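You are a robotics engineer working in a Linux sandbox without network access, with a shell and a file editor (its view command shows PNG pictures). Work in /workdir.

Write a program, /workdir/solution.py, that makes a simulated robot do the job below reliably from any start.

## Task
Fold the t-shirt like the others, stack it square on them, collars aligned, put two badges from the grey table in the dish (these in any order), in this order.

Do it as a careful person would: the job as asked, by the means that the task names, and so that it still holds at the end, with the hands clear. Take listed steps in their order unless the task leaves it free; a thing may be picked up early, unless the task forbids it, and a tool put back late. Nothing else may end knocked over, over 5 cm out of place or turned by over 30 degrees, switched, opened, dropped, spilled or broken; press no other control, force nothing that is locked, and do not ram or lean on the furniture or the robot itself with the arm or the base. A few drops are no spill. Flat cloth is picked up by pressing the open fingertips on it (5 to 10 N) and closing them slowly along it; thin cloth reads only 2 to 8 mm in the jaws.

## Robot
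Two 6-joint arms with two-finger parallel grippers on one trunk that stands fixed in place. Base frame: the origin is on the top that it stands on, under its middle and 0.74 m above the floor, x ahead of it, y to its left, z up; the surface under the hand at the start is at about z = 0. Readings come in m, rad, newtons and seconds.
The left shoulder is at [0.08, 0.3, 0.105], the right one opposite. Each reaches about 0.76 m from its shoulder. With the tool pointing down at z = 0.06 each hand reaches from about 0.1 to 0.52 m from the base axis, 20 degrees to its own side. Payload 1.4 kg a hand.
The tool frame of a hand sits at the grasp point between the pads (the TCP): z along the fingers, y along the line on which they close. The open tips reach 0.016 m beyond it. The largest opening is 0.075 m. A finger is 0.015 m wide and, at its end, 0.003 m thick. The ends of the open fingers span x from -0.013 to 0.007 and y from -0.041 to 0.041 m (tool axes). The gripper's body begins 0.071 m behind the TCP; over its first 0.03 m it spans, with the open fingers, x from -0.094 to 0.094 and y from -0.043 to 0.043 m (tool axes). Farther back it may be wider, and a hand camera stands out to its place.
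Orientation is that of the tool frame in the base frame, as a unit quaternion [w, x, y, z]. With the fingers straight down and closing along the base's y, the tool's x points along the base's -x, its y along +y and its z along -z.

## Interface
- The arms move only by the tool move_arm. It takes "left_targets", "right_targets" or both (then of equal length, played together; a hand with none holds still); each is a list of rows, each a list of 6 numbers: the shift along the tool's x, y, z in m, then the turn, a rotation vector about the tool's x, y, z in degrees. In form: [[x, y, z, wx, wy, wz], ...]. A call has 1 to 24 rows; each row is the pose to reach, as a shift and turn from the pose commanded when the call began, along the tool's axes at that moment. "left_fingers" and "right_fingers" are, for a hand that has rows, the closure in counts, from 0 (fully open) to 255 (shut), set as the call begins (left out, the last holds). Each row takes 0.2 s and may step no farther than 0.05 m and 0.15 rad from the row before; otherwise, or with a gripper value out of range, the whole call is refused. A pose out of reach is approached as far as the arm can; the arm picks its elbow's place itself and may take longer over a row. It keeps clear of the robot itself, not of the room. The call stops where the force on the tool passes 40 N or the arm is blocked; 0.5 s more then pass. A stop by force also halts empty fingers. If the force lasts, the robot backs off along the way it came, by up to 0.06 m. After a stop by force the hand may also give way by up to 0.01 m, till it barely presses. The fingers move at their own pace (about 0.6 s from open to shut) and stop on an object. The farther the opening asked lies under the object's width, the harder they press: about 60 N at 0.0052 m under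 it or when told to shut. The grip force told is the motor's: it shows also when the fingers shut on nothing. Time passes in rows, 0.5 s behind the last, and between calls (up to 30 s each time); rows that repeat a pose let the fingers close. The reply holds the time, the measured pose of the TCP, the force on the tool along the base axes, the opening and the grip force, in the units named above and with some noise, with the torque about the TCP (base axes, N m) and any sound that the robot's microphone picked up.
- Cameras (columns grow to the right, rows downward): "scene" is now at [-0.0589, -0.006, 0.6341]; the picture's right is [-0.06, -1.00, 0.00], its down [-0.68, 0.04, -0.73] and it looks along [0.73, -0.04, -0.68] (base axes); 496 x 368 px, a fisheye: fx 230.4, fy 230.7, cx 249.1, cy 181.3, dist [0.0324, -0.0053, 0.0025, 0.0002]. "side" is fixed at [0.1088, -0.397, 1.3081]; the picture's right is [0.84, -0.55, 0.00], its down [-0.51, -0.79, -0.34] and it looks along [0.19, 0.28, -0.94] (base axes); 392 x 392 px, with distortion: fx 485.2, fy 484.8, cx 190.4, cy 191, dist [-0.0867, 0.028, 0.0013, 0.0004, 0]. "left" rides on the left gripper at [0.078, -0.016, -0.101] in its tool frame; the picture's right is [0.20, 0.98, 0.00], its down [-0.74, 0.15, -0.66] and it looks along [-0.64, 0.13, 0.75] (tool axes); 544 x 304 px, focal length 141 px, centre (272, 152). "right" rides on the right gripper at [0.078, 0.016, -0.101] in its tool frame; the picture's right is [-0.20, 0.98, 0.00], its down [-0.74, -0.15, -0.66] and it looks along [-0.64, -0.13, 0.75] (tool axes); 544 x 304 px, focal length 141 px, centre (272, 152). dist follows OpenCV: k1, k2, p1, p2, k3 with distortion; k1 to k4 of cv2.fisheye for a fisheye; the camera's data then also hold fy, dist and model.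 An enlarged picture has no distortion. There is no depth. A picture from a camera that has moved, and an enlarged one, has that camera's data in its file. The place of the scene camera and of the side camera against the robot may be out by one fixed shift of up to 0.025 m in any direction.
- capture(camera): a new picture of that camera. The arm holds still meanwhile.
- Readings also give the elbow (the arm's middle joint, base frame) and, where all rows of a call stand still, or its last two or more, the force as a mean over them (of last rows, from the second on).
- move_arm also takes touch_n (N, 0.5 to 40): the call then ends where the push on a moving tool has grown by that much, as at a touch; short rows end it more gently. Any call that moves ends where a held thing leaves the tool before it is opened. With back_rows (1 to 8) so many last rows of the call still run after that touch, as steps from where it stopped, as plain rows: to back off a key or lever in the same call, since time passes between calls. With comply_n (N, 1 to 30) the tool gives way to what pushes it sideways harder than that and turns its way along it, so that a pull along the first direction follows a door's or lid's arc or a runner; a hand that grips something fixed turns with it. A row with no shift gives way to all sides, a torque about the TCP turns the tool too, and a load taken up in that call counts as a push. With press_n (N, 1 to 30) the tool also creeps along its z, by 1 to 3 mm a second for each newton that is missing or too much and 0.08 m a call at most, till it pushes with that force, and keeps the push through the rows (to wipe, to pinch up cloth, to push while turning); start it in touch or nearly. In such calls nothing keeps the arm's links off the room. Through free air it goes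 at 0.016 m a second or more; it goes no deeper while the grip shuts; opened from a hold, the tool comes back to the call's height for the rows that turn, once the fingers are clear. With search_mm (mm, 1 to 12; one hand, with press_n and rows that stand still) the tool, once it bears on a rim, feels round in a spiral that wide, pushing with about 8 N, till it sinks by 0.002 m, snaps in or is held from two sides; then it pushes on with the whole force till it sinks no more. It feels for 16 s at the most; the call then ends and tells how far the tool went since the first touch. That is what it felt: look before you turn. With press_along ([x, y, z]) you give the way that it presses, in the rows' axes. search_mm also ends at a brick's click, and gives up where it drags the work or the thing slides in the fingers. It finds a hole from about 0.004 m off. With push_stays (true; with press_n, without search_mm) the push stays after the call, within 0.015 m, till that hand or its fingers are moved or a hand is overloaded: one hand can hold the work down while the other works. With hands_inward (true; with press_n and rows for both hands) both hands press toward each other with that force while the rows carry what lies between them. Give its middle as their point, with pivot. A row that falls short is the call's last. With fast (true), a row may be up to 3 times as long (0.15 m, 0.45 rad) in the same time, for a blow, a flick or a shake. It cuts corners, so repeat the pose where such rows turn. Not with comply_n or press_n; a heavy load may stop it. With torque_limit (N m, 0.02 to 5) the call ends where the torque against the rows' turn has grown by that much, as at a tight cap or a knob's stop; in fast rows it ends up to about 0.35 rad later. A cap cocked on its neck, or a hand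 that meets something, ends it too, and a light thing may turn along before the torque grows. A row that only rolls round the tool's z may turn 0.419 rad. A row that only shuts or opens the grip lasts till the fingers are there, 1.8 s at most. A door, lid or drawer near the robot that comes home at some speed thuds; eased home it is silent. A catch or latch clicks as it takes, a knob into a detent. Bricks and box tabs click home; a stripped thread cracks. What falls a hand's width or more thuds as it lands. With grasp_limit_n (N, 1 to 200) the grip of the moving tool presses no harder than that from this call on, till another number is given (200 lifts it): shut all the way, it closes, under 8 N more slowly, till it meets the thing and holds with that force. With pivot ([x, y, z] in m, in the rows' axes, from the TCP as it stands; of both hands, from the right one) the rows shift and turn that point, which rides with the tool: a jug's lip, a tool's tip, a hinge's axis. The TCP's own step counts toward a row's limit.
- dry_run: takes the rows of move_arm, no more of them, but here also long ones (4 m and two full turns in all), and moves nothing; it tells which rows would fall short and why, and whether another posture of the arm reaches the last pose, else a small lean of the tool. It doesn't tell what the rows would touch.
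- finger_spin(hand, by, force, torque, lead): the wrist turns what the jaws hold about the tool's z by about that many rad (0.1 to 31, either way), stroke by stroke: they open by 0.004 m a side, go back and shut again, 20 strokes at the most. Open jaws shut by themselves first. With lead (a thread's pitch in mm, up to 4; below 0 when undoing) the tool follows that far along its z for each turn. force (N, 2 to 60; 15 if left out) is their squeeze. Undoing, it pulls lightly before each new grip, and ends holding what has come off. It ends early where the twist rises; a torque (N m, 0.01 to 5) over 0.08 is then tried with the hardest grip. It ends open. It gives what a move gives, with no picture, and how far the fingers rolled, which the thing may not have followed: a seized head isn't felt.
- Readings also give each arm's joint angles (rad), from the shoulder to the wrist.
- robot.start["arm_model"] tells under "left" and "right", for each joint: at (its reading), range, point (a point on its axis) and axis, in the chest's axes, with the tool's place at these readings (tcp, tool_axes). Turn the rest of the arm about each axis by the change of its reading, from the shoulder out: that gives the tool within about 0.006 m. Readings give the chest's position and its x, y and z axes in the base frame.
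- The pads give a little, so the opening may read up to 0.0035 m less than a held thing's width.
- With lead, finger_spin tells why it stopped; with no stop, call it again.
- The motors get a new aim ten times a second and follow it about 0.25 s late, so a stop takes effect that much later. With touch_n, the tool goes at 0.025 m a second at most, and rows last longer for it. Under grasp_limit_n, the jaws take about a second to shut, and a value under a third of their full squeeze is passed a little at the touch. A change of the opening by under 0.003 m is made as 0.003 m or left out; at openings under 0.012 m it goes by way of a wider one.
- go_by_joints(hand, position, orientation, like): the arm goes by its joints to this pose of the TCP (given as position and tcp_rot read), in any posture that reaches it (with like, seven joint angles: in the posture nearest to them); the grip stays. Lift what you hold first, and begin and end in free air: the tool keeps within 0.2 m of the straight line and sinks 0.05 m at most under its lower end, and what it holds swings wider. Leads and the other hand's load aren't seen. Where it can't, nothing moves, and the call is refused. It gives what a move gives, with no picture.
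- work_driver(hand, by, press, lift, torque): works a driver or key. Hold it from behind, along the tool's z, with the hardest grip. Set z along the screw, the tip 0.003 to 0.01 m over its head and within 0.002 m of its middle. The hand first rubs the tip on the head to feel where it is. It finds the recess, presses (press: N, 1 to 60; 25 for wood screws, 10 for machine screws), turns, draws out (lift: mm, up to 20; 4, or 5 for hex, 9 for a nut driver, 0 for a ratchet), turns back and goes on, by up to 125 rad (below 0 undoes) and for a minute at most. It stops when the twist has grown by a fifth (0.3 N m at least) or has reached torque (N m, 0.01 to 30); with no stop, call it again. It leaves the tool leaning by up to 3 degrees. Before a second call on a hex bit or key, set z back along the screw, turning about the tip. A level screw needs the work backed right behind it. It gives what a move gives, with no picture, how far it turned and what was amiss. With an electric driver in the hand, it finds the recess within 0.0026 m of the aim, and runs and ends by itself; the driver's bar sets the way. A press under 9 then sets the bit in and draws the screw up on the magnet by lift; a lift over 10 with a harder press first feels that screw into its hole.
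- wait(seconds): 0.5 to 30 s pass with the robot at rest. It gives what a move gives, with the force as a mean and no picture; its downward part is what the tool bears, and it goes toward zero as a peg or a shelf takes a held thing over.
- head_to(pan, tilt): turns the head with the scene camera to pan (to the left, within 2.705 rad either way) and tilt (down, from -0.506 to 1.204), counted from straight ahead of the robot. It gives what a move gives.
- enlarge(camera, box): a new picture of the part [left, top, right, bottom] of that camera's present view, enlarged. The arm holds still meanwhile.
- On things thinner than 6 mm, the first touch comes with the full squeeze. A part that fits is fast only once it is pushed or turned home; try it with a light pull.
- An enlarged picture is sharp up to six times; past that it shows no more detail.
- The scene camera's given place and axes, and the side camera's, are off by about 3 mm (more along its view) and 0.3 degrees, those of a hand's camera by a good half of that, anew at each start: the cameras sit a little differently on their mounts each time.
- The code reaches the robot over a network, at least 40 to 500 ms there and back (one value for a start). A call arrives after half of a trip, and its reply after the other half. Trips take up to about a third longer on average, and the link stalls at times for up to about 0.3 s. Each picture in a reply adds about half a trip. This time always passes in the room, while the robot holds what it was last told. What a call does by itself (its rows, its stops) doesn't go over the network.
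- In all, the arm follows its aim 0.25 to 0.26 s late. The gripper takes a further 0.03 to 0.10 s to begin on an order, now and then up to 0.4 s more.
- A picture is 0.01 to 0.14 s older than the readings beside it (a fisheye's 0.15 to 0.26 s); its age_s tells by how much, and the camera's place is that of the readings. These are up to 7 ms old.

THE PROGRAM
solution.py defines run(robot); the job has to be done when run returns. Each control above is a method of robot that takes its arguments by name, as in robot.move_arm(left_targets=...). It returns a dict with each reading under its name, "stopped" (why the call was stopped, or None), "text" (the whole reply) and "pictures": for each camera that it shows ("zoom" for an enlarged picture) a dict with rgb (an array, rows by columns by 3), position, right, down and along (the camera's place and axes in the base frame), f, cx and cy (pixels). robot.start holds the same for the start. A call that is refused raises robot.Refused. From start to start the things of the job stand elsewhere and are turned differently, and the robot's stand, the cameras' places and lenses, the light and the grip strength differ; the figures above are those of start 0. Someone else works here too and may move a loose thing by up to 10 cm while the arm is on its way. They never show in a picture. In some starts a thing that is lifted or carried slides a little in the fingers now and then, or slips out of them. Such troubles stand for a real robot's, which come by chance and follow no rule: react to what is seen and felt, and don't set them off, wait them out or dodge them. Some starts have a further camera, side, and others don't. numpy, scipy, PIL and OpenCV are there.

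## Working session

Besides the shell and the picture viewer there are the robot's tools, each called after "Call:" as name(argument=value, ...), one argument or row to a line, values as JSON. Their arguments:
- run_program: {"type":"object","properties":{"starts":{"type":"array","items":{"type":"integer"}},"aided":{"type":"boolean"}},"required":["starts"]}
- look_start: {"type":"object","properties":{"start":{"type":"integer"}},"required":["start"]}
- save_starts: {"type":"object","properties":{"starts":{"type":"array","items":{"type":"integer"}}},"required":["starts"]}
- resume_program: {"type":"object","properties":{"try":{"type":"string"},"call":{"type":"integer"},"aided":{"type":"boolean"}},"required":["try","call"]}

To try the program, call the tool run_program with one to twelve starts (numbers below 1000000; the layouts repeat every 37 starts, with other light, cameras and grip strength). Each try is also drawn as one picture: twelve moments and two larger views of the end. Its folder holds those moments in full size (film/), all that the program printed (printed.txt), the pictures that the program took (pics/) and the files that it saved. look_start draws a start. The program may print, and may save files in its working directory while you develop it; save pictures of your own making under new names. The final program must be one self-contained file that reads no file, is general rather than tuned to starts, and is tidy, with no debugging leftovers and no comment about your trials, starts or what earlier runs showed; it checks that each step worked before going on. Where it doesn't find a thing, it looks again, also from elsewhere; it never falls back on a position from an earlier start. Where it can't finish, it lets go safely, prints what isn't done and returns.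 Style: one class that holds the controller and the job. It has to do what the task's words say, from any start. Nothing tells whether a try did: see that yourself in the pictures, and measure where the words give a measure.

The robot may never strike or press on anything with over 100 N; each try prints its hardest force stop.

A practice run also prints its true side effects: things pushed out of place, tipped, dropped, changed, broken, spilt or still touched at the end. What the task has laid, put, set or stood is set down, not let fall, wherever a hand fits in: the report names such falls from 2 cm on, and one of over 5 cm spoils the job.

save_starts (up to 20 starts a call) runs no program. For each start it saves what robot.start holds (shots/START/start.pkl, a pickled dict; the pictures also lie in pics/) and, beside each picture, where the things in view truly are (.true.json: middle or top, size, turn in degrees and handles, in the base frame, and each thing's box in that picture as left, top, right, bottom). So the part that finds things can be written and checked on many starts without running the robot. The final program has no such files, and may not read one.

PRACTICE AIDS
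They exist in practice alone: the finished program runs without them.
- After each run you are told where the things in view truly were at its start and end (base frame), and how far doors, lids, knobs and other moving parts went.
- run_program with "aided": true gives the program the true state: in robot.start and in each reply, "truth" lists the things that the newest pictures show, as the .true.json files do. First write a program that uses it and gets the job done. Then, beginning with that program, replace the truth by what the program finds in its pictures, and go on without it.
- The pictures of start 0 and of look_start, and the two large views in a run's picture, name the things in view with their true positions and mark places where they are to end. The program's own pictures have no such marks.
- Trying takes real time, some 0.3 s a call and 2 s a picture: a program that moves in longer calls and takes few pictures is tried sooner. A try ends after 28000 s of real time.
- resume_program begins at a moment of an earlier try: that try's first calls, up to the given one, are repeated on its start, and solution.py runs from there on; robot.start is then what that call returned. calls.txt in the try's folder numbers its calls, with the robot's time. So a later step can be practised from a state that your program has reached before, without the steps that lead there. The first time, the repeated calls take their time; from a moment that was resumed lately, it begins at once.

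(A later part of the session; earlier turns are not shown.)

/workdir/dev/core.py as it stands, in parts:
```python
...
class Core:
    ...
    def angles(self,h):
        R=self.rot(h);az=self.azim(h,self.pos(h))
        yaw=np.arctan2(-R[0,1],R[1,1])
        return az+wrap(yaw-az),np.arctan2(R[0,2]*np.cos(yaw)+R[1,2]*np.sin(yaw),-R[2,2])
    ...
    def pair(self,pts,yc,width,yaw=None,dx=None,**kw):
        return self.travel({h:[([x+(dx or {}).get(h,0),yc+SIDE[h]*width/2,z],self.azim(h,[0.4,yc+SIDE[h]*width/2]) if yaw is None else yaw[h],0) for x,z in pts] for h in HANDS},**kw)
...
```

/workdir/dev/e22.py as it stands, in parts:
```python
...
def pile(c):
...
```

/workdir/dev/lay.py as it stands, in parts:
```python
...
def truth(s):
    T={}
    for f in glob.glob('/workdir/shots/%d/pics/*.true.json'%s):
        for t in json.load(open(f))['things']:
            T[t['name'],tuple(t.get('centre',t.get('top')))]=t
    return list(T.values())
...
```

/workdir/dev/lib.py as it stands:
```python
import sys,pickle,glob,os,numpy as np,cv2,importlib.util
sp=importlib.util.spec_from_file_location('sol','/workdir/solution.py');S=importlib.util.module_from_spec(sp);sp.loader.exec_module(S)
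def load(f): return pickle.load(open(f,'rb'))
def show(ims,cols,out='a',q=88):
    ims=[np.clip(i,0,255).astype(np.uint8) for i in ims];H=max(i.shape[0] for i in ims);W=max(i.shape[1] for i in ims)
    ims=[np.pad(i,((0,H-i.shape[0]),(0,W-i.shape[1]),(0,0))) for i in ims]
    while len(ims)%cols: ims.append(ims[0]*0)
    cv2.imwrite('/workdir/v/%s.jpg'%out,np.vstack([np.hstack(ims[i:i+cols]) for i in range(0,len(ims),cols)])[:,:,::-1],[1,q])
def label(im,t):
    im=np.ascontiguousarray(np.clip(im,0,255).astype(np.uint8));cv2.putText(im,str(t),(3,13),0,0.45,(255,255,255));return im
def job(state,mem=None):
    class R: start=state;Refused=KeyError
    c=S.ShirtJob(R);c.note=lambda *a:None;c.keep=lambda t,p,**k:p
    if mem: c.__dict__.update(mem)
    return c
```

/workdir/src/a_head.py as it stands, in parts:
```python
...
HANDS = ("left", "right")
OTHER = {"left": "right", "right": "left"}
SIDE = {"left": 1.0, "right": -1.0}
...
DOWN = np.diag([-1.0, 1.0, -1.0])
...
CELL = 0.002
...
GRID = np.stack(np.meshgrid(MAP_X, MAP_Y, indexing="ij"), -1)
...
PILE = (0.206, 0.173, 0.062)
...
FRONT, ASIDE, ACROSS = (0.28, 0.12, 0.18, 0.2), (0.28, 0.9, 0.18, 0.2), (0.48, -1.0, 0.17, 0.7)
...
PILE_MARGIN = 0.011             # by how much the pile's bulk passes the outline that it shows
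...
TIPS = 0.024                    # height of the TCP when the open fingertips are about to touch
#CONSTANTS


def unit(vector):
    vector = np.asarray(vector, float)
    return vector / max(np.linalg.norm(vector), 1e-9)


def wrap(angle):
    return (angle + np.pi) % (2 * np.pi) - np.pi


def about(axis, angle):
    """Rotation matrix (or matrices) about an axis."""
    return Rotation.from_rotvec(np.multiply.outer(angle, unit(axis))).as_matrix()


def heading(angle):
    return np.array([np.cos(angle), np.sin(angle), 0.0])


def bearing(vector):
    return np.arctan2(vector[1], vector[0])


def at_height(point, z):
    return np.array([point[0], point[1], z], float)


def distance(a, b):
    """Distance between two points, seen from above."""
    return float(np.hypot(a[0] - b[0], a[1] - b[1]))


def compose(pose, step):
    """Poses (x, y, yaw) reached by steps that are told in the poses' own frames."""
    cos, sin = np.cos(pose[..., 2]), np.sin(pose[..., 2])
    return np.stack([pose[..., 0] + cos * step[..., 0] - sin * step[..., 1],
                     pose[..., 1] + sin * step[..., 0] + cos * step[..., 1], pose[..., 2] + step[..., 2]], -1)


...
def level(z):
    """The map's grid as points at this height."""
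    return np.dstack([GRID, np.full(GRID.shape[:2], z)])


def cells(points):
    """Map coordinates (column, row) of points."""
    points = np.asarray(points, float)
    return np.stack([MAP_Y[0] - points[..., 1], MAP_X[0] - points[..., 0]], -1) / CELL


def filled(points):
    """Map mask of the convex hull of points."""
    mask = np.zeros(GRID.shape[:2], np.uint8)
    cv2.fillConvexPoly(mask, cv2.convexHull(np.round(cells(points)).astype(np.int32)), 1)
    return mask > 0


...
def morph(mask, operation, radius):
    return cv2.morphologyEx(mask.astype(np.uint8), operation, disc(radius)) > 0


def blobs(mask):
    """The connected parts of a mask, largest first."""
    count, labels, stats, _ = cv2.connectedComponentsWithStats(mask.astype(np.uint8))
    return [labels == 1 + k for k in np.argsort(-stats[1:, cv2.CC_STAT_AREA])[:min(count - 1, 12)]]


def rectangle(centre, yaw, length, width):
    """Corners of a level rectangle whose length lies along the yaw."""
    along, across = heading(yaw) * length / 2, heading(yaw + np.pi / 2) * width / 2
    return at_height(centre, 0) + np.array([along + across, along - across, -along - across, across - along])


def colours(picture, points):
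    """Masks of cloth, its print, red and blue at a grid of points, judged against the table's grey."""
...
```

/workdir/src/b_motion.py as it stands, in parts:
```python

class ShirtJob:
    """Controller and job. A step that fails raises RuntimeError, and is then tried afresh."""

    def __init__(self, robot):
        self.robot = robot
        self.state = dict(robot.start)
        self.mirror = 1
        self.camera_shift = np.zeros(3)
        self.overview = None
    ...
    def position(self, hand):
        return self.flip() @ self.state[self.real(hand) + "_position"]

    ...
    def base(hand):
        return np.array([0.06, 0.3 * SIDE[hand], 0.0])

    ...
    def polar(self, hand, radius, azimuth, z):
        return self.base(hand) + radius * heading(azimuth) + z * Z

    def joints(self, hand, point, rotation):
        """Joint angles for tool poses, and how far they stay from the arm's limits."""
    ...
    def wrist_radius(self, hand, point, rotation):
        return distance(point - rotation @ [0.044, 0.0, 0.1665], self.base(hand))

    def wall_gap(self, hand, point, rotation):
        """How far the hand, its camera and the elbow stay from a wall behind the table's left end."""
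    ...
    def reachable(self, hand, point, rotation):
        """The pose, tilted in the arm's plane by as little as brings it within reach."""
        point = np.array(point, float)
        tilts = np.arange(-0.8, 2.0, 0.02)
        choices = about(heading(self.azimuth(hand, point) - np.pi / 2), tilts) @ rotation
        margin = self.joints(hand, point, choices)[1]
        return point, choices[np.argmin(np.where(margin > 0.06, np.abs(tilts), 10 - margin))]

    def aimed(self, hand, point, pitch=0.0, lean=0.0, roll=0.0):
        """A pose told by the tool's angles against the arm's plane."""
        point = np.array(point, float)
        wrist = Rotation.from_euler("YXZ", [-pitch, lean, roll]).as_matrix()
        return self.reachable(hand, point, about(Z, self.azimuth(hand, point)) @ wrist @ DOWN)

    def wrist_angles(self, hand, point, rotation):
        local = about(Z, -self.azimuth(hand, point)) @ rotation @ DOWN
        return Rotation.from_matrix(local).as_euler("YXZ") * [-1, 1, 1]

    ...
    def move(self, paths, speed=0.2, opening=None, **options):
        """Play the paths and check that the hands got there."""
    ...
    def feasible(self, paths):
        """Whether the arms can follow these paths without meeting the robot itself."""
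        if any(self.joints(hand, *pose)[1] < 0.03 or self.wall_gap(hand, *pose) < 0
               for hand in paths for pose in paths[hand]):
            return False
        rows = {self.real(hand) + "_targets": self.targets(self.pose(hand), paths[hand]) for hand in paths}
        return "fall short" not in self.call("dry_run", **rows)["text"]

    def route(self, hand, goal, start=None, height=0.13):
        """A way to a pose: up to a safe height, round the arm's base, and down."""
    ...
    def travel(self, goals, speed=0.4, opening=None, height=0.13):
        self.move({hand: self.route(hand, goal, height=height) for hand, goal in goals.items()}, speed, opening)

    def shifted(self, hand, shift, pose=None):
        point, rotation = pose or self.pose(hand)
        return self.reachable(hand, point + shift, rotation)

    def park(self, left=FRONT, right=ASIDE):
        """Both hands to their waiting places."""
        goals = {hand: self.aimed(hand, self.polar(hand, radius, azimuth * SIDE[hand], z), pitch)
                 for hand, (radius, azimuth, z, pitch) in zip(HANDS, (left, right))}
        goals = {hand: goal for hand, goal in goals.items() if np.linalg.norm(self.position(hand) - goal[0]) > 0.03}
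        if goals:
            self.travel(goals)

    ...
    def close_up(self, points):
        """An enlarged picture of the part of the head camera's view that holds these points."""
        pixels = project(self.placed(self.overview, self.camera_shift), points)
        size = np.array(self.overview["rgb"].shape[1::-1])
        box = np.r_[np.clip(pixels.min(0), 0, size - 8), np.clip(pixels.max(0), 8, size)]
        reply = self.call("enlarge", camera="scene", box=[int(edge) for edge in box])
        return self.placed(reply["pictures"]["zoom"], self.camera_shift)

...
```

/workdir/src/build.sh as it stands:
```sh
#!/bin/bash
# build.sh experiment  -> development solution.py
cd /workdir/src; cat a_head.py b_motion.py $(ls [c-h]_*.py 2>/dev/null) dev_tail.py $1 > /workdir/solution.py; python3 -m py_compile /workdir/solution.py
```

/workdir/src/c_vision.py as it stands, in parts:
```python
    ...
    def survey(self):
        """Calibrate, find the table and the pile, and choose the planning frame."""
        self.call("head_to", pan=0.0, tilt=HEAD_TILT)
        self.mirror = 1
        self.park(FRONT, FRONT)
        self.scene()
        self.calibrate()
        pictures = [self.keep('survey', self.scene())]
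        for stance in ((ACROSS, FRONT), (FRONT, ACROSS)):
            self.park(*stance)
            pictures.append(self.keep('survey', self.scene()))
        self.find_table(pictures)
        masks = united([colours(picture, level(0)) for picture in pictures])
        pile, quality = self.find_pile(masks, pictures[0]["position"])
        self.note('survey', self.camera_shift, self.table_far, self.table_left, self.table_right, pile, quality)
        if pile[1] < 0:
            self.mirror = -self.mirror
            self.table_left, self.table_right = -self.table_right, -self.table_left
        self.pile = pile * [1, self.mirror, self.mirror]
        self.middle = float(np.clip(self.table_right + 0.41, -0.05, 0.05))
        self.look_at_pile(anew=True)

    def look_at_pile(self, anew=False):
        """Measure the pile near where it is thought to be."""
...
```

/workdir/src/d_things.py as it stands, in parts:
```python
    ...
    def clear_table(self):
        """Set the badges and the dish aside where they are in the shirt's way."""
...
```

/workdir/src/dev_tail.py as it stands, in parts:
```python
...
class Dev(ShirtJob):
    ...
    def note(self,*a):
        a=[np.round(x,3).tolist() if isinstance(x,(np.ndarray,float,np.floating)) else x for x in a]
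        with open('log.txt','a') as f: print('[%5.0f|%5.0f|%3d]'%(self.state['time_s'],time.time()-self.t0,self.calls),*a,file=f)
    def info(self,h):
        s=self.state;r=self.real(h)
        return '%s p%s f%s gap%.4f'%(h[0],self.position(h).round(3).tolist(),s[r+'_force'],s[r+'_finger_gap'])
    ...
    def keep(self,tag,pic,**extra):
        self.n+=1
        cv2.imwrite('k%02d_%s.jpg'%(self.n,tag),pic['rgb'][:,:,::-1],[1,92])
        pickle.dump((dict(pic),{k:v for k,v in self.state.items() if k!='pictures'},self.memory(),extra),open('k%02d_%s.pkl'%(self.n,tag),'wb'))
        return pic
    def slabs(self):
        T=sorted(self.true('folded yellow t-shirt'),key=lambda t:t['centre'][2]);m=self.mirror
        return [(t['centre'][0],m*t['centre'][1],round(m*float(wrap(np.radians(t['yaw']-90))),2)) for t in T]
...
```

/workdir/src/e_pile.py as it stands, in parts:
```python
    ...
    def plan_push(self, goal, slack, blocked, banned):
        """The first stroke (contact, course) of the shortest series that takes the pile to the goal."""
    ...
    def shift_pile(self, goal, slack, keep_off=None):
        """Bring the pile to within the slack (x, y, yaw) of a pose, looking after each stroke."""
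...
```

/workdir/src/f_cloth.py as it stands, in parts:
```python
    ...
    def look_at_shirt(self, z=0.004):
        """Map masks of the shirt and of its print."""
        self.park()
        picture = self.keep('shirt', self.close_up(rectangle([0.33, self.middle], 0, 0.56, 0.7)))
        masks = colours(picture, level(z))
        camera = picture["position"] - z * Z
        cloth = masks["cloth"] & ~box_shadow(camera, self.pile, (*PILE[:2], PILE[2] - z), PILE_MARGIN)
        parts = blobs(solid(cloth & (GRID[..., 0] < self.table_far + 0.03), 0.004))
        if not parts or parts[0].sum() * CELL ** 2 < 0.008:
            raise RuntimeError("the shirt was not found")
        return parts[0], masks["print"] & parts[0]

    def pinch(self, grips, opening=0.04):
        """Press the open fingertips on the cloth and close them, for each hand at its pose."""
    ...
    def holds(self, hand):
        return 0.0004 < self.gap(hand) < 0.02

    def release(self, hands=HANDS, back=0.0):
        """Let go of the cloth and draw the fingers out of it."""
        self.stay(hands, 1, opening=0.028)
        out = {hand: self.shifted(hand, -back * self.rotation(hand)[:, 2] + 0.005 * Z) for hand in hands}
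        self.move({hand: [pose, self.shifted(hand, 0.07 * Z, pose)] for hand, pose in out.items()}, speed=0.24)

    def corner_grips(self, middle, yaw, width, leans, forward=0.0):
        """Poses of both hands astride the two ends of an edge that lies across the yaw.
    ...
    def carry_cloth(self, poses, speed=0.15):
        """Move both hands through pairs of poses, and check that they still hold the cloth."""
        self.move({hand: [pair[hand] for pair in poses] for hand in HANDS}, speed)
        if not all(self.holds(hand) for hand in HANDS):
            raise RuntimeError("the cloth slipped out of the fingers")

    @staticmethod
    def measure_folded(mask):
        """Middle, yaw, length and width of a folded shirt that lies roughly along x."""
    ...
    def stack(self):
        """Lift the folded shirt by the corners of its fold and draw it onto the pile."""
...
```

```bash
cd /workdir/dev; cat > t_lay.py <<'E'
from lay import truth
import numpy as np
for s in range(37):
    T=truth(s)
    P=[t for t in T if t['name'].startswith('folded')];H=[t for t in T if t['name']=='yellow t-shirt']
    p=max(P,key=lambda t:t['centre'][2]);m=np.sign(p['centre'][1])
    yaw=m*((np.radians(p['yaw']-90)+np.pi)%(2*np.pi)-np.pi)
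    h=H[0];print(s,'P %.2f %.2f %.2f'%(p['centre'][0],m*p['centre'][1],yaw),'H %.2f %.2f'%(h['centre'][0],m*h['centre'][1]),'t %.2f %.2f'%(h['own_corners'][3][0],m*h['own_corners'][3][1]))
E
python3 t_lay.py | paste - -
```

```text
0 P 0.35 0.47 0.37 H 0.40 0.07 t 0.47 -0.03	1 P 0.29 0.65 -0.47 H 0.33 0.21 t 0.41 0.12
2 P 0.38 0.15 -0.19 H 0.42 -0.14 t 0.44 -0.26	3 P 0.28 0.43 0.19 H 0.45 0.05 t 0.49 -0.07
4 P 0.37 0.51 0.52 H 0.37 0.20 t 0.43 0.10	5 P 0.35 0.63 0.40 H 0.39 0.24 t 0.47 0.14
6 P 0.32 0.26 0.42 H 0.26 -0.04 t 0.30 -0.16	7 P 0.34 0.52 0.40 H 0.35 0.28 t 0.39 0.16
8 P 0.37 0.60 0.30 H 0.32 0.22 t 0.39 0.12	9 P 0.40 0.27 -0.56 H 0.40 -0.10 t 0.43 -0.22
10 P 0.34 0.58 0.33 H 0.31 0.16 t 0.34 0.04	11 P 0.34 0.42 0.26 H 0.32 0.07 t 0.40 -0.02
12 P 0.31 0.26 0.28 H 0.30 -0.12 t 0.31 -0.24	13 P 0.38 0.61 0.03 H 0.33 0.25 t 0.37 0.13
14 P 0.26 0.53 0.14 H 0.38 0.21 t 0.39 0.09	15 P 0.38 0.42 -0.44 H 0.41 0.17 t 0.43 0.05
16 P 0.34 0.49 0.28 H 0.35 0.16 t 0.41 0.06	17 P 0.30 0.60 0.56 H 0.35 0.21 t 0.41 0.10
18 P 0.29 0.32 -0.37 H 0.34 0.06 t 0.38 -0.06	19 P 0.33 0.22 -0.31 H 0.34 -0.05 t 0.43 -0.14
20 P 0.29 0.21 0.00 H 0.29 -0.14 t 0.33 -0.25	21 P 0.17 0.56 2.81 H 0.23 0.19 t 0.18 0.08
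22 P 0.23 0.61 -0.47 H 0.27 0.25 t 0.29 0.13	23 P 0.33 0.51 -0.12 H 0.36 0.12 t 0.36 -0.01
24 P 0.34 0.58 0.44 H 0.36 0.19 t 0.45 0.10	25 P 0.27 0.36 2.93 H 0.21 0.19 t 0.21 0.06
26 P 0.26 0.57 2.93 H 0.23 0.25 t 0.17 0.15	27 P 0.28 0.16 0.56 H 0.38 -0.08 t 0.39 -0.20
28 P 0.34 0.49 -0.10 H 0.36 0.22 t 0.38 0.10	29 P 0.28 0.27 -0.51 H 0.39 0.01 t 0.44 -0.10
30 P 0.35 0.62 -0.52 H 0.26 0.24 t 0.28 0.12	31 P 0.33 0.40 0.49 H 0.35 0.14 t 0.41 0.03
32 P 0.40 0.45 -0.42 H 0.30 0.20 t 0.35 0.09	33 P 0.30 0.25 0.45 H 0.40 -0.08 t 0.40 -0.20
34 P 0.26 0.23 0.00 H 0.31 -0.19 t 0.34 -0.31	35 P 0.29 0.47 0.17 H 0.28 0.18 t 0.30 0.06
36 P 0.29 0.48 -0.42 H 0.34 0.09 t 0.39 -0.03	
```

```bash
cd /workdir/src; python3 - <<'E'
import re
a=open('a_head.py').read()
a=a.replace("#CONSTANTS\n",'''
# The flat shirt's outline: from the hem's middle toward the collar, and across.
HALF_SHIRT = np.array([[0, 0.159], [0.232, 0.162], [0.236, 0.19], [0.322, 0.255], [0.42, 0.053]])
SHIRT = np.r_[HALF_SHIRT, [[0.408, 0]], HALF_SHIRT[::-1] * [1, -1]]
FOLD_LINE = 0.085               # of the side folds, from the shirt's middle
#CONSTANTS
''')
a=a.replace('''class ShirtJob:''','''def in_frame(pose, points):
    """Points of the table, told in the frame of a pose (x, y, yaw)."""
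    return (np.asarray(points)[..., :2] - pose[:2]) @ about(Z, pose[2])[:2, :2]


def on_table(pose, points):
    """Points that are told in the frame of a pose (x, y, yaw), on the table."""
    return np.asarray(points, float) @ about(Z, -pose[2])[:2, :2] + pose[:2]


def shirt_shape(pose):
    """Map mask of a flat shirt."""
    mask = np.zeros(GRID.shape[:2], np.uint8)
    return cv2.fillPoly(mask, [np.round(cells(on_table(pose, SHIRT))).astype(np.int32)], 1) > 0


def fit_shirt(mask):
    """The pose (hem's middle, yaw to the collar) of the flat shirt that explains a mask best."""
    step, reach, pivot = 3, 52, np.array([0.22, 0.0])
    inside = mask.astype(np.uint8)
    depth = CELL * (cv2.distanceTransform(inside, cv2.DIST_L2, 5) - cv2.distanceTransform(1 - inside, cv2.DIST_L2, 5))
    area, rim = (np.pad(layer[::step, ::step].astype(np.float32), reach)
                 for layer in (mask / mask[::step, ::step].sum(), np.exp(-(depth / 0.01) ** 2)))
    best = (-np.inf, None)
    for yaw in np.arange(-np.pi, np.pi, np.pi / 45):
        corners = on_table(np.array([0, 0, yaw]), SHIRT - pivot)
        polygon = [np.round(reach - corners[:, ::-1] / (step * CELL)).astype(np.int32)]
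        body, edge = np.zeros((2, 2 * reach + 1, 2 * reach + 1), np.float32)
        cv2.fillPoly(body, polygon, 1)
        cv2.polylines(edge, polygon, True, 1)
        scores = 2 * cv2.matchTemplate(area, body, cv2.TM_CCORR) + cv2.matchTemplate(rim, edge / edge.sum(), cv2.TM_CCORR)
        if scores.max() > best[0]:
            middle = GRID[::step, ::step][np.unravel_index(np.argmax(scores), scores.shape)]
            best = scores.max(), np.r_[on_table(np.r_[middle, yaw], -pivot), yaw]
    outline = np.concatenate([np.linspace(start, end, int(distance(start, end) / 0.01), endpoint=False)
                              for start, end in zip(SHIRT, np.roll(SHIRT, -1, 0))])

    def misfit(pose):
        return ndimage.map_coordinates(depth, cells(on_table(pose, outline)).T[::-1], order=1, mode="nearest")

    fit = optimize.least_squares(misfit, best[1], loss="cauchy", f_scale=0.005, x_scale=[1, 1, 5], max_nfev=20)
    return fit.x, float(np.mean(np.abs(fit.fun) < 0.01))


def corner_near(points, spot, outward, radius=0.05):
    """Of the points round a spot, the one that lies farthest in a direction; None if there are none."""
    near = points[np.linalg.norm(points - spot[:2], axis=1) < radius]
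    return near[np.argmax(near @ outward[:2])] if len(near) else None


def hold_at(points, corner):
    """Where to pinch a corner of cloth: (x, y, direction in which the fingers close)."""
    spot = points[np.linalg.norm(points - corner, axis=1) < 0.036].mean(0)
    return np.r_[spot, bearing(corner - spot) + np.pi / 2]


class ShirtJob:''')
open('a_head.py','w').write(a)

b=open('b_motion.py').read()
b=b.replace('''        self.move({hand: self.route(hand, goal, height=height) for hand, goal in goals.items()}, speed, opening)
''','''        """Take the hands to their goals: together, or one by one where they would meet."""
        paths = {hand: self.route(hand, goal, height=height) for hand, goal in goals.items()}
        if len(paths) == 1 or self.clear(paths):
            self.move(paths, speed, opening)
        else:
            for hand in sorted(paths, key=lambda hand: not self.clear({hand: paths[hand]})):
                self.move({hand: paths[hand]}, speed, opening)
''')
b=b.replace('''        """Whether the arms can follow these paths without meeting the robot itself."""
        if any(self.joints(hand, *pose)[1] < 0.03 or self.wall_gap(hand, *pose) < 0
               for hand in paths for pose in paths[hand]):
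            return False
        rows =''','''        """Whether the arms can follow these paths, within their limits and off the wall."""
        return all(self.joints(hand, *pose)[1] > 0.03 and self.wall_gap(hand, *pose) > 0
                   for hand in paths for pose in paths[hand]) and self.clear(paths)

    def clear(self, paths):
        """Whether the arms can follow these paths without meeting the robot itself."""
        rows =''')
open('b_motion.py','w').write(b)
E
cat > g_unfold.py <<'E'

    # ---------------------------------------------------------------- unfolding

    def table_grip(self, hand, hold, least_tilt=0.0, roll=0.0):
        """The pose that best pinches cloth at a hold (x, y, closing direction), with the fingertips level."""
        point = np.array([min(hold[0], self.table_far - 0.018), hold[1], TIPS])
        rolls, tilts = np.reshape(np.meshgrid(np.arange(-1.9, 1.95, 0.1), np.arange(least_tilt, 0.75, 0.06)), (2, -1))
        yaws = self.azimuth(hand, point) + rolls
        rotations = about(Z, yaws) @ about(Y, -tilts) @ DOWN
        margins = np.minimum(*(self.joints(hand, point + lift * Z, rotations)[1] for lift in (0, 0.05)))
        costs = tilts ** 2 + 0.7 * np.cos(yaws - hold[2]) ** 2 + 0.15 * (rolls - roll) ** 2
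        for rotation in rotations[margins > 0.07][np.argsort(costs[margins > 0.07])]:
            if self.wrist_radius(hand, point, rotation) > 0.16 and self.wall_gap(hand, point, rotation) > 0.005:
                return point, rotation
        raise RuntimeError("the cloth lies out of the hand's reach")

    def approach(self, grips):
        return {hand: self.route(hand, grip, height=0.12) for hand, grip in grips.items()}

    def lay_ends(self, width, final):
        """Where the hands end when they lay down cloth that they hold this far apart."""
        edge = rectangle(self.pile, self.pile[2], *PILE[:2])[:, 1].min() - PILE_MARGIN
        left = self.middle + width / 2
        if not final:
            left = min(max(left, 0.09), edge - 0.04)
        nearest = float(np.clip(self.table_far - 0.39, 0.115, 0.155))
        radius = nearest + 0.01 if final else 0.19
        ends = {}
        for hand, y in zip(HANDS, (left, left - width)):
            aside = min(abs(y - self.base(hand)[1]), radius)
            ends[hand] = np.array([max(0.06 + np.sqrt(radius ** 2 - aside ** 2), nearest), y, 0.0])
        if final:
            ends["left"][0] = ends["right"][0] = max(end[0] for end in ends.values())
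        ends["right"] = ends["left"] + width * unit(ends["right"] - ends["left"])
        return ends

    def over_end(self, hand, end, z):
        """The pose at this height on the slope down which a hand lays cloth."""
        ahead = np.interp(z, [0.04, 0.05, 0.11, 0.38, 0.47], [0.0, 0.05, 0.145, 0.41, 0.43])
        point = np.array([min(end[0] + ahead, 0.6), end[1], z])
        low_pitch = np.interp(distance(point, self.base(hand)), [0.12, 0.17], [0.1, 0.4])
        return self.aimed(hand, point, np.interp(z, [0.05, 0.11, 0.38], [low_pitch, 0.5, 0.9]), 0.0,
                          SIDE[hand] * np.interp(z, [0.04, 0.05, 0.11, 0.38], [0.7, 0.5, 0.2, 0.0]))

    def hanging(self, ends):
        return {hand: self.aimed(hand, end + [0.46 - (ends["left"][0] + ends["right"][0]) / 2, 0, 0.49], 0.9)
                for hand, end in ends.items()}

    def lift_paths(self, grips, ends):
        """From two grips on the table up to where the cloth hangs between the hands."""
        stations = []
        for poses in grips, self.hanging(ends):
            left, right = (poses[hand][0] for hand in HANDS)
            stations.append(np.r_[(left + right) / 2, wrap(bearing(left - right) - np.pi / 2), distance(left, right),
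                                  np.ravel([self.wrist_angles(hand, *poses[hand]) for hand in HANDS])])
        paths = {hand: [self.shifted(hand, 0.07 * Z, grips[hand])] for hand in HANDS}
        for share, z in ((0.15, 0.2), (0.4, 0.33), (0.7, 0.43), (1.0, 0.49)):
            x, y, _, turn, width, *angles = stations[0] + (stations[1] - stations[0]) * share
            for hand, wrist in zip(HANDS, (angles[:3], angles[3:])):
                point = np.array([x, y, z]) + SIDE[hand] * width / 2 * heading(turn + np.pi / 2)
                paths[hand].append(self.aimed(hand, point, *wrist))
        return paths

    def plan_lay(self, left, right, final=False):
        """Grips by which the hands can take the cloth at these holds and lift it; None if they cannot."""
        turn = wrap(np.pi / 2 - bearing(left - right))
        if abs(turn) > 2.0 or distance(left, right) < 0.15:
            return None
        ends = self.lay_ends(distance(left, right), final)
        for tilts in (0.0, 0.0), (0.6, 0.0), (0.0, 0.6), (0.6, 0.6):
            try:
                grips = {hand: self.table_grip(hand, hold, tilt, -0.6 * turn)
                         for hand, hold, tilt in zip(HANDS, (left, right), tilts)}
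            except RuntimeError:
                continue
            lifts = self.lift_paths(grips, ends)
            if self.feasible({hand: path + lifts[hand] for hand, path in self.approach(grips).items()}):
                return grips
            self.note('no', tilts, self.state['text'][-200:])
        return None

    def sag(self):
        """How far the upper edge of the cloth sags between the hands."""
        left, right = (point + 0.012 * rotation[:, 2] for point, rotation in map(self.pose, HANDS))
        drops = np.arange(-0.05, 0.3, 0.003)
        points = np.linspace(left, right, 100) - drops[:, None, None] * Z
        picture = self.keep('hang', self.close_up(np.r_[points[0], points[-1] - 0.15 * Z]))
        parts = blobs(morph(colours(picture, points)["cloth"], cv2.MORPH_OPEN, 0.004))
        if not parts:
            raise RuntimeError("no cloth hangs between the hands")
        return max(float(np.percentile(drops[np.argmax(parts[0][:, 25:75], axis=0)], 90)), 0.0)

    def lay(self, grips, final=False):
        """Lift the cloth by two grips, draw it taut and lay it down toward the robot; where the hands end."""
        self.pinch(grips)
        width = distance(*map(self.position, HANDS))
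        self.move(self.lift_paths({hand: self.pose(hand) for hand in HANDS}, self.lay_ends(width, final)), speed=0.24)
        for _ in range(3):
            self.check_hold()
            sag = self.sag()
            taut = min(np.hypot(width, 2 * sag) - 0.012, 0.29 if final else 0.46)
            self.note('sag', width, sag, taut, self.shirt())
            if taut < width + 0.008:
                break
            width = taut
            self.carry_cloth([self.hanging(self.lay_ends(width, final))])
        ends = self.lay_ends(width, final)
        for _ in range(8):
            path = [{hand: self.over_end(hand, ends[hand], z) for hand in HANDS} for z in (0.47, 0.38, 0.11, 0.05, 0.04)]
            if self.feasible({hand: [pair[hand] for pair in path] for hand in HANDS}):
                break
            self.note('no end', self.state['text'][-200:])
            ends = {hand: end + 0.012 * X for hand, end in ends.items()}
        self.carry_cloth(path, speed=0.2)
        self.note('laid', self.info('left'), self.info('right'))
        self.release()
        return ends

    def draw_out(self, points):
        """Lift the cloth by the corner that stands out most and lay it down as a rope; where that corner lies."""
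        reach = np.linalg.norm(points - self.base("right")[:2], axis=1)
        room = (np.abs(in_frame(self.pile, points)) - np.array(PILE[:2]) / 2).max(1)
        scores = np.linalg.norm(points - points.mean(0), axis=1) - (room < 0.06) - (points[:, 0] > self.table_far)
        hand = "right" if np.any(reach < 0.58) else "left"
        if hand == "right":
            scores -= (reach > 0.62) + (reach < 0.17)
        self.pinch({hand: self.table_grip(hand, hold_at(points, points[np.argmax(scores)]))})
        if hand == "left":
            self.let_go()
            return []
        far = np.array([min(0.46, self.table_far - 0.03), self.middle + 0.17, 0.0])
        end = np.array([0.26, self.middle - 0.25, 0.0])
        self.move({hand: [self.shifted(hand, 0.15 * Z), self.aimed(hand, at_height((self.position(hand) + far) / 2, 0.42), 0.8),
                          self.aimed(hand, far + 0.48 * Z, 1.0), self.aimed(hand, far + 0.1 * (end - far) + 0.39 * Z, 0.9),
                          self.aimed(hand, far + 0.85 * (end - far) + 0.08 * Z, 0.4),
                          self.aimed(hand, end + 0.04 * Z, 0.3)]}, speed=0.24)
        self.check_hold([hand])
        self.release([hand])
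        return [end]

    def let_go(self):
        """Lower whatever cloth the hands hold to the middle of the table, and open them."""
        hands = [hand for hand in HANDS if self.holds(hand)]
        free = {hand: self.waiting(hand, FRONT) for hand in HANDS if hand not in hands}
        if free:
            self.travel(free, opening=0.04)
        if hands:
            width = distance(*map(self.position, HANDS)) if len(hands) == 2 else 0.1
            self.travel({hand: self.aimed(hand, [0.3, self.middle + SIDE[hand] * width / 2, 0.07], 0.6) for hand in hands},
                        speed=0.2, height=0.25)
            self.release(hands)

    def holds_by_outline(self, points, pose, face_up):
        """Pairs of holds (left, right, final) on a shirt that lies open, the most useful first."""
        def hold(along, across, closing):
            return np.r_[on_table(pose, [along, across]), pose[2] + closing]

        local, corners = in_frame(pose, points), {}
        for side in 1, -1:
            corner = corner_near(local, HALF_SHIRT[0] * side, np.array([-1, side]), 0.045)
            if corner is not None and np.sum(np.linalg.norm(local - corner, axis=1) < 0.05) * CELL ** 2 < 0.0028:
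                corners[side] = hold(corner[0] + 0.014, corner[1] - side * 0.018, np.pi / 2)
        left = -1 if face_up else 1
        pairs = []
        if len(corners) == 2:
            pairs.append((corners[left], corners[-left], True))
        pairs.append((hold(0.33, left * 0.16, np.pi / 2), hold(0.33, -left * 0.16, np.pi / 2), False))
        sides = [(corners.get(side, hold(0.04, side * 0.13, 0.0)), hold(0.27, side * 0.15, 0.0), False)
                 for side in sorted((1, -1), key=lambda side: side not in corners)]
        return pairs + sides + [(second, first, False) for first, second, _ in sides]

    def holds_by_tips(self, points, ends):
        """Pairs of holds (left, right, final) on cloth that was just laid down by one or two corners."""
        middle = points.mean(0) if len(ends) == 1 else np.mean(ends, axis=0)[:2]
        corners = [corner_near(points, end, end[:2] - middle, 0.07) for end in ends]
        if any(corner is None for corner in corners):
            return []
        if len(ends) == 1:
            tip = points[np.argmax(np.linalg.norm(points - corners[0], axis=1))]
            return [(hold_at(points, tip), hold_at(points, corners[0]), False)]
        away = heading(bearing(ends[0] - ends[1]) - np.pi / 2)[:2]
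        tip = points[np.argmax(points @ away)]
        if self.variant == 1:
            along = unit(tip - corners[0])
            spot = corners[0] + 0.256 * along + 0.08 * np.array([along[1], -along[0]])
            tip = points[np.argmin(np.linalg.norm(points - spot, axis=1))]
        if self.variant == 2:
            return [(hold_at(points, tip), hold_at(points, corners[1]), False)]
        return [(hold_at(points, corners[0]), hold_at(points, tip), False),
                (hold_at(points, tip), hold_at(points, corners[1]), False)]

    def unfold(self):
        """Lay the shirt down by ever better corners, till it lies flat and face down with its hem near."""
        ends, blind_lays, hem_lays = [], 0, 0
        for _ in range(self.rounds):
            shirt, marks = self.look_at_shirt()
            points = GRID[shirt]
            pose, match = fit_shirt(shirt)
            shape = shirt_shape(pose) & (GRID[..., 0] < self.table_far)
            cover = np.sum(shirt & shape) / shape.sum()
            face_up = marks.sum() * CELL ** 2 > 0.0008
            self.note('fit', pose, match, cover, shirt.sum() * CELL ** 2, marks.sum() * CELL ** 2, self.shirt())
            if (not face_up and cover > 0.95 - 0.015 * hem_lays and abs(wrap(pose[2])) < 0.25
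                    and abs(pose[1] - self.middle) < 0.05 and 0.08 < pose[0] < self.table_far - 0.33):
                return
            pairs = []
            if cover > 0.75 and match > 0.35:
                pairs = self.holds_by_outline(points, pose, face_up)
            elif ends and blind_lays < 4:
                pairs = self.holds_by_tips(points, ends)
            for left, right, final in pairs:
                grips = self.plan_lay(left, right, final)
                self.note('pair', left, right, final, grips is not None)
                if grips:
                    ends = list(self.lay(grips, final).values())
                    blind_lays, hem_lays = blind_lays + 1, hem_lays + final
                    break
            else:
                ends, blind_lays = self.draw_out(points), 0
        raise RuntimeError("the shirt could not be laid flat")
E
python3 - <<'E'
f=open('f_cloth.py').read()
f=f.replace('''        self.move({hand: [pair[hand] for pair in poses] for hand in HANDS}, speed)
        if not all(self.holds(hand) for hand in HANDS):
            raise RuntimeError("the cloth slipped out of the fingers")
''','''        self.move({hand: [pair[hand] for pair in poses] for hand in HANDS}, speed)
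        self.check_hold()
''')
f=f.replace('''    def release(self''','''    def check_hold(self, hands=HANDS):
        if not all(self.holds(hand) for hand in hands):
            raise RuntimeError("the cloth slipped out of the fingers")

    def release(self''')
f=f.replace("rectangle([0.33, self.middle], 0, 0.56, 0.7)","rectangle([0.35, self.middle + 0.03], 0, 0.58, 0.76)")
open('f_cloth.py','w').write(f)
b=open('b_motion.py').read()
b=b.replace('''    def park(self, left=FRONT, right=ASIDE):
        """Both hands to their waiting places."""
        goals = {hand: self.aimed(hand, self.polar(hand, radius, azimuth * SIDE[hand], z), pitch)
                 for hand, (radius, azimuth, z, pitch) in zip(HANDS, (left, right))}
''','''    def waiting(self, hand, stance):
        radius, azimuth, z, pitch = stance
        return self.aimed(hand, self.polar(hand, radius, azimuth * SIDE[hand], z), pitch)

    def park(self, left=FRONT, right=ASIDE):
        """Both hands to their waiting places."""
        goals = {hand: self.waiting(hand, stance) for hand, stance in zip(HANDS, (left, right))}
''')
open('b_motion.py','w').write(b)
E
cat ../dev/t_plan.py
```

```text
import sys,time;sys.path.insert(0,'/workdir/dev')
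from lib import *
from lay import truth
np.set_printoptions(precision=2,suppress=True,linewidth=200)
G=S.GRID
for s in range(37):
    T=truth(s);t=max([t for t in T if t['name'].startswith('folded')],key=lambda t:t['centre'][2]);m=np.sign(t['centre'][1])
    home=np.array([t['centre'][0],m*t['centre'][1],S.wrap(m*np.radians(t['yaw']-90))])
    c=job({});c.table_far=0.5 if s in(18,20,23,29) else 0.65 if m<0 else 0.55
    c.table_left={6:.535,19:.535,29:.585,33:.51,34:.435}.get(s,min(e for e in (0.485,0.685,0.74,0.835) if e>home[1]+0.17))
    bl=(G[...,1]>c.table_left+0.01)|(G[...,0]<0)|((G[...,0]<0.105)&(G[...,1]<0.41));out='';t0=time.time();c.pile=home
    for goal,slack,st,ko in((np.array([0.365,np.clip(c.table_left-0.235,0.22,0.27),0]),[0.03,0.03,0.25],False,(G[...,1]<0.08)&(G[...,0]>0.26)&(home[1]>0.33)),(home,[0.025,0.025,0.25],True,False)):
        c.stacked=st;out+=' | '
        for k in range(7):
            if np.linalg.norm(np.r_[c.pile[:2]-goal[:2],S.wrap(c.pile[2]-goal[2])]/slack)<1: break
            try: ct,co=c.plan_push(goal,slack,bl|ko,[])
            except RuntimeError: out+='FAIL';break
            c.pile=S.compose(c.pile,co[-1]);out+='s%d:%.2f/%.1f '%(round(ct[2]/1.57),0.02*(len(co)-1),co[-1,2])
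    print(s,home,c.table_left,out,'%.1fs'%(time.time()-t0))
```

```bash
cd /workdir; cut -c1-220 runs/027_start34/log.txt | tail -12; cd src; cat > h_fold.py <<'E'

    # ---------------------------------------------------------------- folding

    def fold_side(self, pose, side):
        """Turn one side of the flat shirt over its middle, by the sleeve and the hem's corner."""
        local = in_frame(pose, GRID[self.look_at_shirt()[0]]) * [1, side]
        upper = local[local[:, 0] > 0.2]
        corner = corner_near(local, HALF_SHIRT[0], np.array([-1, 1]), 0.06)
        if corner is None or not len(upper) or upper[:, 1].max() < HALF_SHIRT[0, 1]:
            raise RuntimeError("the shirt does not lie flat any more")
        tip = upper[upper[:, 1] > upper[:, 1].max() - 0.025]
        spots = np.array([[tip[:, 0].mean(), tip[:, 1].max() - 0.018], corner + [0.022, -0.012]])
        own = HANDS[side < 0]
        for hands, tilts in (((own, OTHER[own]), (0.45, 0.62)), ((OTHER[own], own), (0.45, 0.0))):
            grips, swings = {}, {}
            for hand, spot, tilt, lean in zip(hands, spots, tilts, (0.35, 0.0)):
                place = on_table(pose, spot * [1, side])
                closing = self.azimuth(hand, at_height(place, 0)) + np.pi / 2
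                try:
                    point, rotation = grips[hand] = self.table_grip(hand, np.r_[place, closing], tilt)
                except RuntimeError:
                    break
                radius = spot[1] - FOLD_LINE
                shift = -side * (2 * radius - 0.02) * heading(pose[2] + np.pi / 2) + 0.008 * Z
                swings[hand] = [self.reachable(hand, point + shift * (1 - np.cos(angle)) / 2 + 0.7 * radius * np.sin(angle) * Z,
                                               about(heading(pose[2]), side * lean * angle / np.pi) @ rotation)
                                for angle in np.linspace(0, np.pi, 7)[1:]]
            if len(swings) == 2 and self.feasible({hand: path + swings[hand] for hand, path in self.approach(grips).items()}):
                self.note('side', side, hands, spots)
                self.pinch(grips)
                self.move(swings, speed=0.15)
                self.check_hold()
                self.release()
                return
            self.note('no side', hands, self.state['text'][-200:])
        raise RuntimeError("the hands cannot reach the shirt's side")

    def fold_in_half(self):
        """Lift the shoulders of the folded strip and lay them on its hem."""
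        shirt = self.look_at_shirt(0.008)[0]
        middle, yaw, length, width = self.measure_folded(shirt)
        along = heading(yaw)
        local = in_frame(np.r_[middle[:2], yaw], GRID[shirt])
        self.note('strip', middle, yaw, length, width, [np.percentile(local[np.abs(local[:, 0] - u) < 0.01, 1], [1, 99]).round(3).tolist() for u in (-0.16, -0.08, 0, 0.08, 0.15)])
        edge = middle + min(length / 2 - 0.018, (self.table_far - 0.018 - middle[0]) / along[0]) * along
        span = min(width, 0.19) - 0.035
        self.pinch(self.corner_grips(edge + (TIPS + 0.002) * Z, yaw, span, (0.7, 0.7)))
        span += 0.008
        self.carry_cloth([self.corner_grips(edge + z * Z, yaw, span, (0.6, 0.6), forward) for z, forward in ((0.12, 0.3), (0.25, 0.7))])
        hem = np.percentile(in_frame(np.r_[middle[:2], yaw], GRID[self.see_shirt(0.008)[0]])[:, 0], 0.5)
        self.note('hem', hem)
        self.carry_cloth([self.corner_grips(middle + (hem - 0.027 + ahead) * along + z * Z, yaw, span, (lean, lean), forward)
                          for ahead, z, lean, forward in ((0.17, 0.2, 0.5, 0.9), (0.07, 0.125, 0.45, 1.0), (0.0, 0.06, 0.4, 1.0))])
        self.release(back=0.03)

    def check_folded(self):
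        shirt, marks = self.look_at_shirt(0.012)
        middle, yaw, length, width = self.measure_folded(shirt)
        self.note('folded', middle, yaw, length, width, shirt.sum() * CELL ** 2 / length / width, marks.sum() * CELL ** 2, self.shirt())

    def make_room(self):
        """Slide the pile aside if the spread shirt would reach it."""
        pile = self.look_at_pile()
        spread = morph(shirt_shape(np.array([self.hem_line() - 0.02, self.middle, 0.0])), cv2.MORPH_DILATE, 0.012)
        if np.any(spread & filled(rectangle(pile, pile[2], *np.add(PILE[:2], 2 * PILE_MARGIN)))):
            self.shift_pile(np.array([0.28, min(self.middle + 0.335, self.table_left - 0.19), 0.0]), [0.03, 0.02, 0.2])

    def fold_shirt(self):
        self.make_room()
        self.clear_table()
        pose = self.unfold()
        for side in -1, 1:
            self.fold_side(pose, side)
        self.fold_in_half()
        self.check_folded()

    def stack_shirt(self):
        keep_off = morph(self.look_at_shirt(0.012)[0], cv2.MORPH_DILATE, 0.02)
        self.shift_pile(np.array([0.365, np.clip(self.table_left - 0.235, 0.22, 0.27), 0.0]), [0.03, 0.03, 0.25], keep_off)
        self.stack()
        self.look_at_pile()
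E
python3 - <<'E'
f=open('f_cloth.py').read()
f=f.replace('''        """Map masks of the shirt and of its print."""
        self.park()
''','''        self.park()
        return self.see_shirt(z)

    def see_shirt(self, z):
        """Map masks of the shirt and of its print, at this height."""
''')
open('f_cloth.py','w').write(f)
g=open('g_unfold.py').read()
g=g.replace('''        nearest = float(np.clip(self.table_far - 0.39, 0.115, 0.155))
''','''        nearest = self.hem_line()
''').replace('''    def lay_ends(''','''    def hem_line(self):
        """How near the robot the hem is laid, for the collar to stay on the table."""
        return float(np.clip(self.table_far - 0.39, 0.115, 0.155))

    def lay_ends(''').replace("self.table_far - 0.33):\n                return\n","self.table_far - 0.33):\n                return pose\n")
open('g_unfold.py','w').write(g)
c=open('c_vision.py').read()
c=c.replace("self.middle = float(np.clip(self.table_right + 0.41, -0.05, 0.05))","self.middle = max(float(np.clip(self.pile[1] - 0.38, -0.05, -0.02)), self.table_right + 0.41)")
open('c_vision.py','w').write(c)
E
cat > x4.py <<'E'
def run(robot):
    c=Dev(robot);c.rounds=7
    c.variant=int(round(abs(robot.start['head pan, tilt'][0])*1000))%3;c.note('variant',c.variant)
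    try:
        c.survey();c.fold_shirt();c.stack_shirt();c.note('done',c.shirt(),c.slabs())
    except RuntimeError as e: c.note('failed',e)
E
./build.sh x4.py; cd ../dev; cat > t_plan3.py <<'E'
from lib import *
from lay import truth
import time
np.set_printoptions(precision=2,suppress=True,linewidth=200)
G=S.GRID
for s in (2,6,9,12,18,19,20,25,27,29,33,34):
    T=truth(s);t=max([t for t in T if t['name'].startswith('folded')],key=lambda t:t['centre'][2]);m=np.sign(t['centre'][1])
    home=np.array([t['centre'][0],m*t['centre'][1],S.wrap(m*np.radians(t['yaw']-90))])
    c=job({});c.table_far=0.5 if s in(18,20,23,29) else 0.65 if m<0 else 0.55;c.middle=-0.05
    c.table_left={6:.535,19:.535,29:.585,33:.51,34:.435}.get(s,min(e for e in (0.485,0.685,0.74,0.835) if e>home[1]+0.17))
    bl=(G[...,1]>c.table_left+0.01)|(G[...,0]<0)|((G[...,0]<0.105)&(G[...,1]<0.41));t0=time.time()
    spread=S.morph(S.shirt_shape(np.array([c.hem_line()-0.02,c.middle,0.])),cv2.MORPH_DILATE,0.012)
    ov=lambda p:(spread&S.filled(S.rectangle(p,p[2],*np.add(S.PILE[:2],2*S.PILE_MARGIN)))).sum()*4e-2
    print(s,home,c.table_left,'overlap cm2 %.0f'%ov(home))
    if ov(home)==0: continue
    for away in ([0.28,min(0.285,c.table_left-0.19),0],[0.365,0.325,0]):
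      c.pile=home;out=''
      for goal,slack,ko in((np.array(away),[0.03,0.02,0.2],False),(np.array([0.365,np.clip(c.table_left-0.235,0.22,0.27),0]),[0.03,0.03,0.25],(G[...,1]<0.07)&(G[...,0]>0.26))):
        out+=' | '
        for k in range(7):
            if np.linalg.norm(np.r_[c.pile[:2]-goal[:2],S.wrap(c.pile[2]-goal[2])]/slack)<1: break
            try: ct,co=c.plan_push(goal,slack,bl|ko,[])
            except RuntimeError: out+='FAIL';break
            c.pile=S.compose(c.pile,co[-1]);out+='s%d:%.2f/%.1f '%(round(ct[2]/1.57),0.02*(len(co)-1),co[-1,2])
        out+='ov%.0f'%ov(c.pile)
      print('    ',out)
E
python3 t_plan3.py
```

```text
[ 121.4|    1] strip own [[0.166, 0.021, 0.047], [0.165, -0.061, 0.027], [0.449, -0.038, 0.019], [0.447, 0.07, 0.025]] neck [0.525, -0.047, 0.002] open 0.5
[ 121.4|    1] 0.13800000000000007 0.534 0.05 -0.14
[ 121.4|    1] ok [array([1., 0., 0.]), array([-1.,  0., -0.])]
[ 129.2|   17] nip l p[0.511, 0.0223, 0.0195] f[-0.3, 1.1, 4.3] gap0.0000 g41.2 r p[0.5169, -0.1127, 0.0181] f[1.6, -0.2, 3.8] gap0.0022 g58.9
[ 134.8|   44] nip l p[0.5156, 0.0238, 0.0194] f[4.0, -1.8, 5.4] gap0.0038 g59.3
[ 134.8|   45] L own [[0.2, 0.026, 0.046], [0.196, -0.051, 0.024], [0.472, -0.026, 0.023], [0.489, 0.067, 0.02]] neck [0.539, -0.051, 0.002] open 0.47
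[ 137.3|   59] up own [[0.345, 0.032, 0.044], [0.341, -0.045, 0.025], [0.496, -0.025, 0.148], [0.444, 0.05, 0.122]] neck [0.526, -0.048, 0.233] open 0.29
[ 137.3|   59] hem 0.31600000000000006
[ 140.4|   74] down own [[0.329, 0.029, 0.025], [0.336, -0.043, 0.023], [0.378, -0.045, 0.016], [0.374, 0.023, 0.007]] neck [0.314, -0.048, 0.059] open 0.25
[ 146.5|   89] half own [[0.332, 0.03, 0.027], [0.331, -0.039, 0.016], [0.378, -0.044, 0.015], [0.374, 0.023, 0.007]] neck [0.295, -0.037, 0.002] open 0.28
[ 146.5|   89] [[ 0.288 -0.15 ]
 [ 0.506  0.068]]Traceback (most recent call last):
  File "/workdir/dev/t_plan3.py", line 12, in <module>
    spread=S.morph(S.shirt_shape(np.array([c.hem_line()-0.02,c.middle,0.])),cv2.MORPH_DILATE,0.012)
                   ^^^^^^^^^^^^^
AttributeError: module 'sol' has no attribute 'shirt_shape'
```

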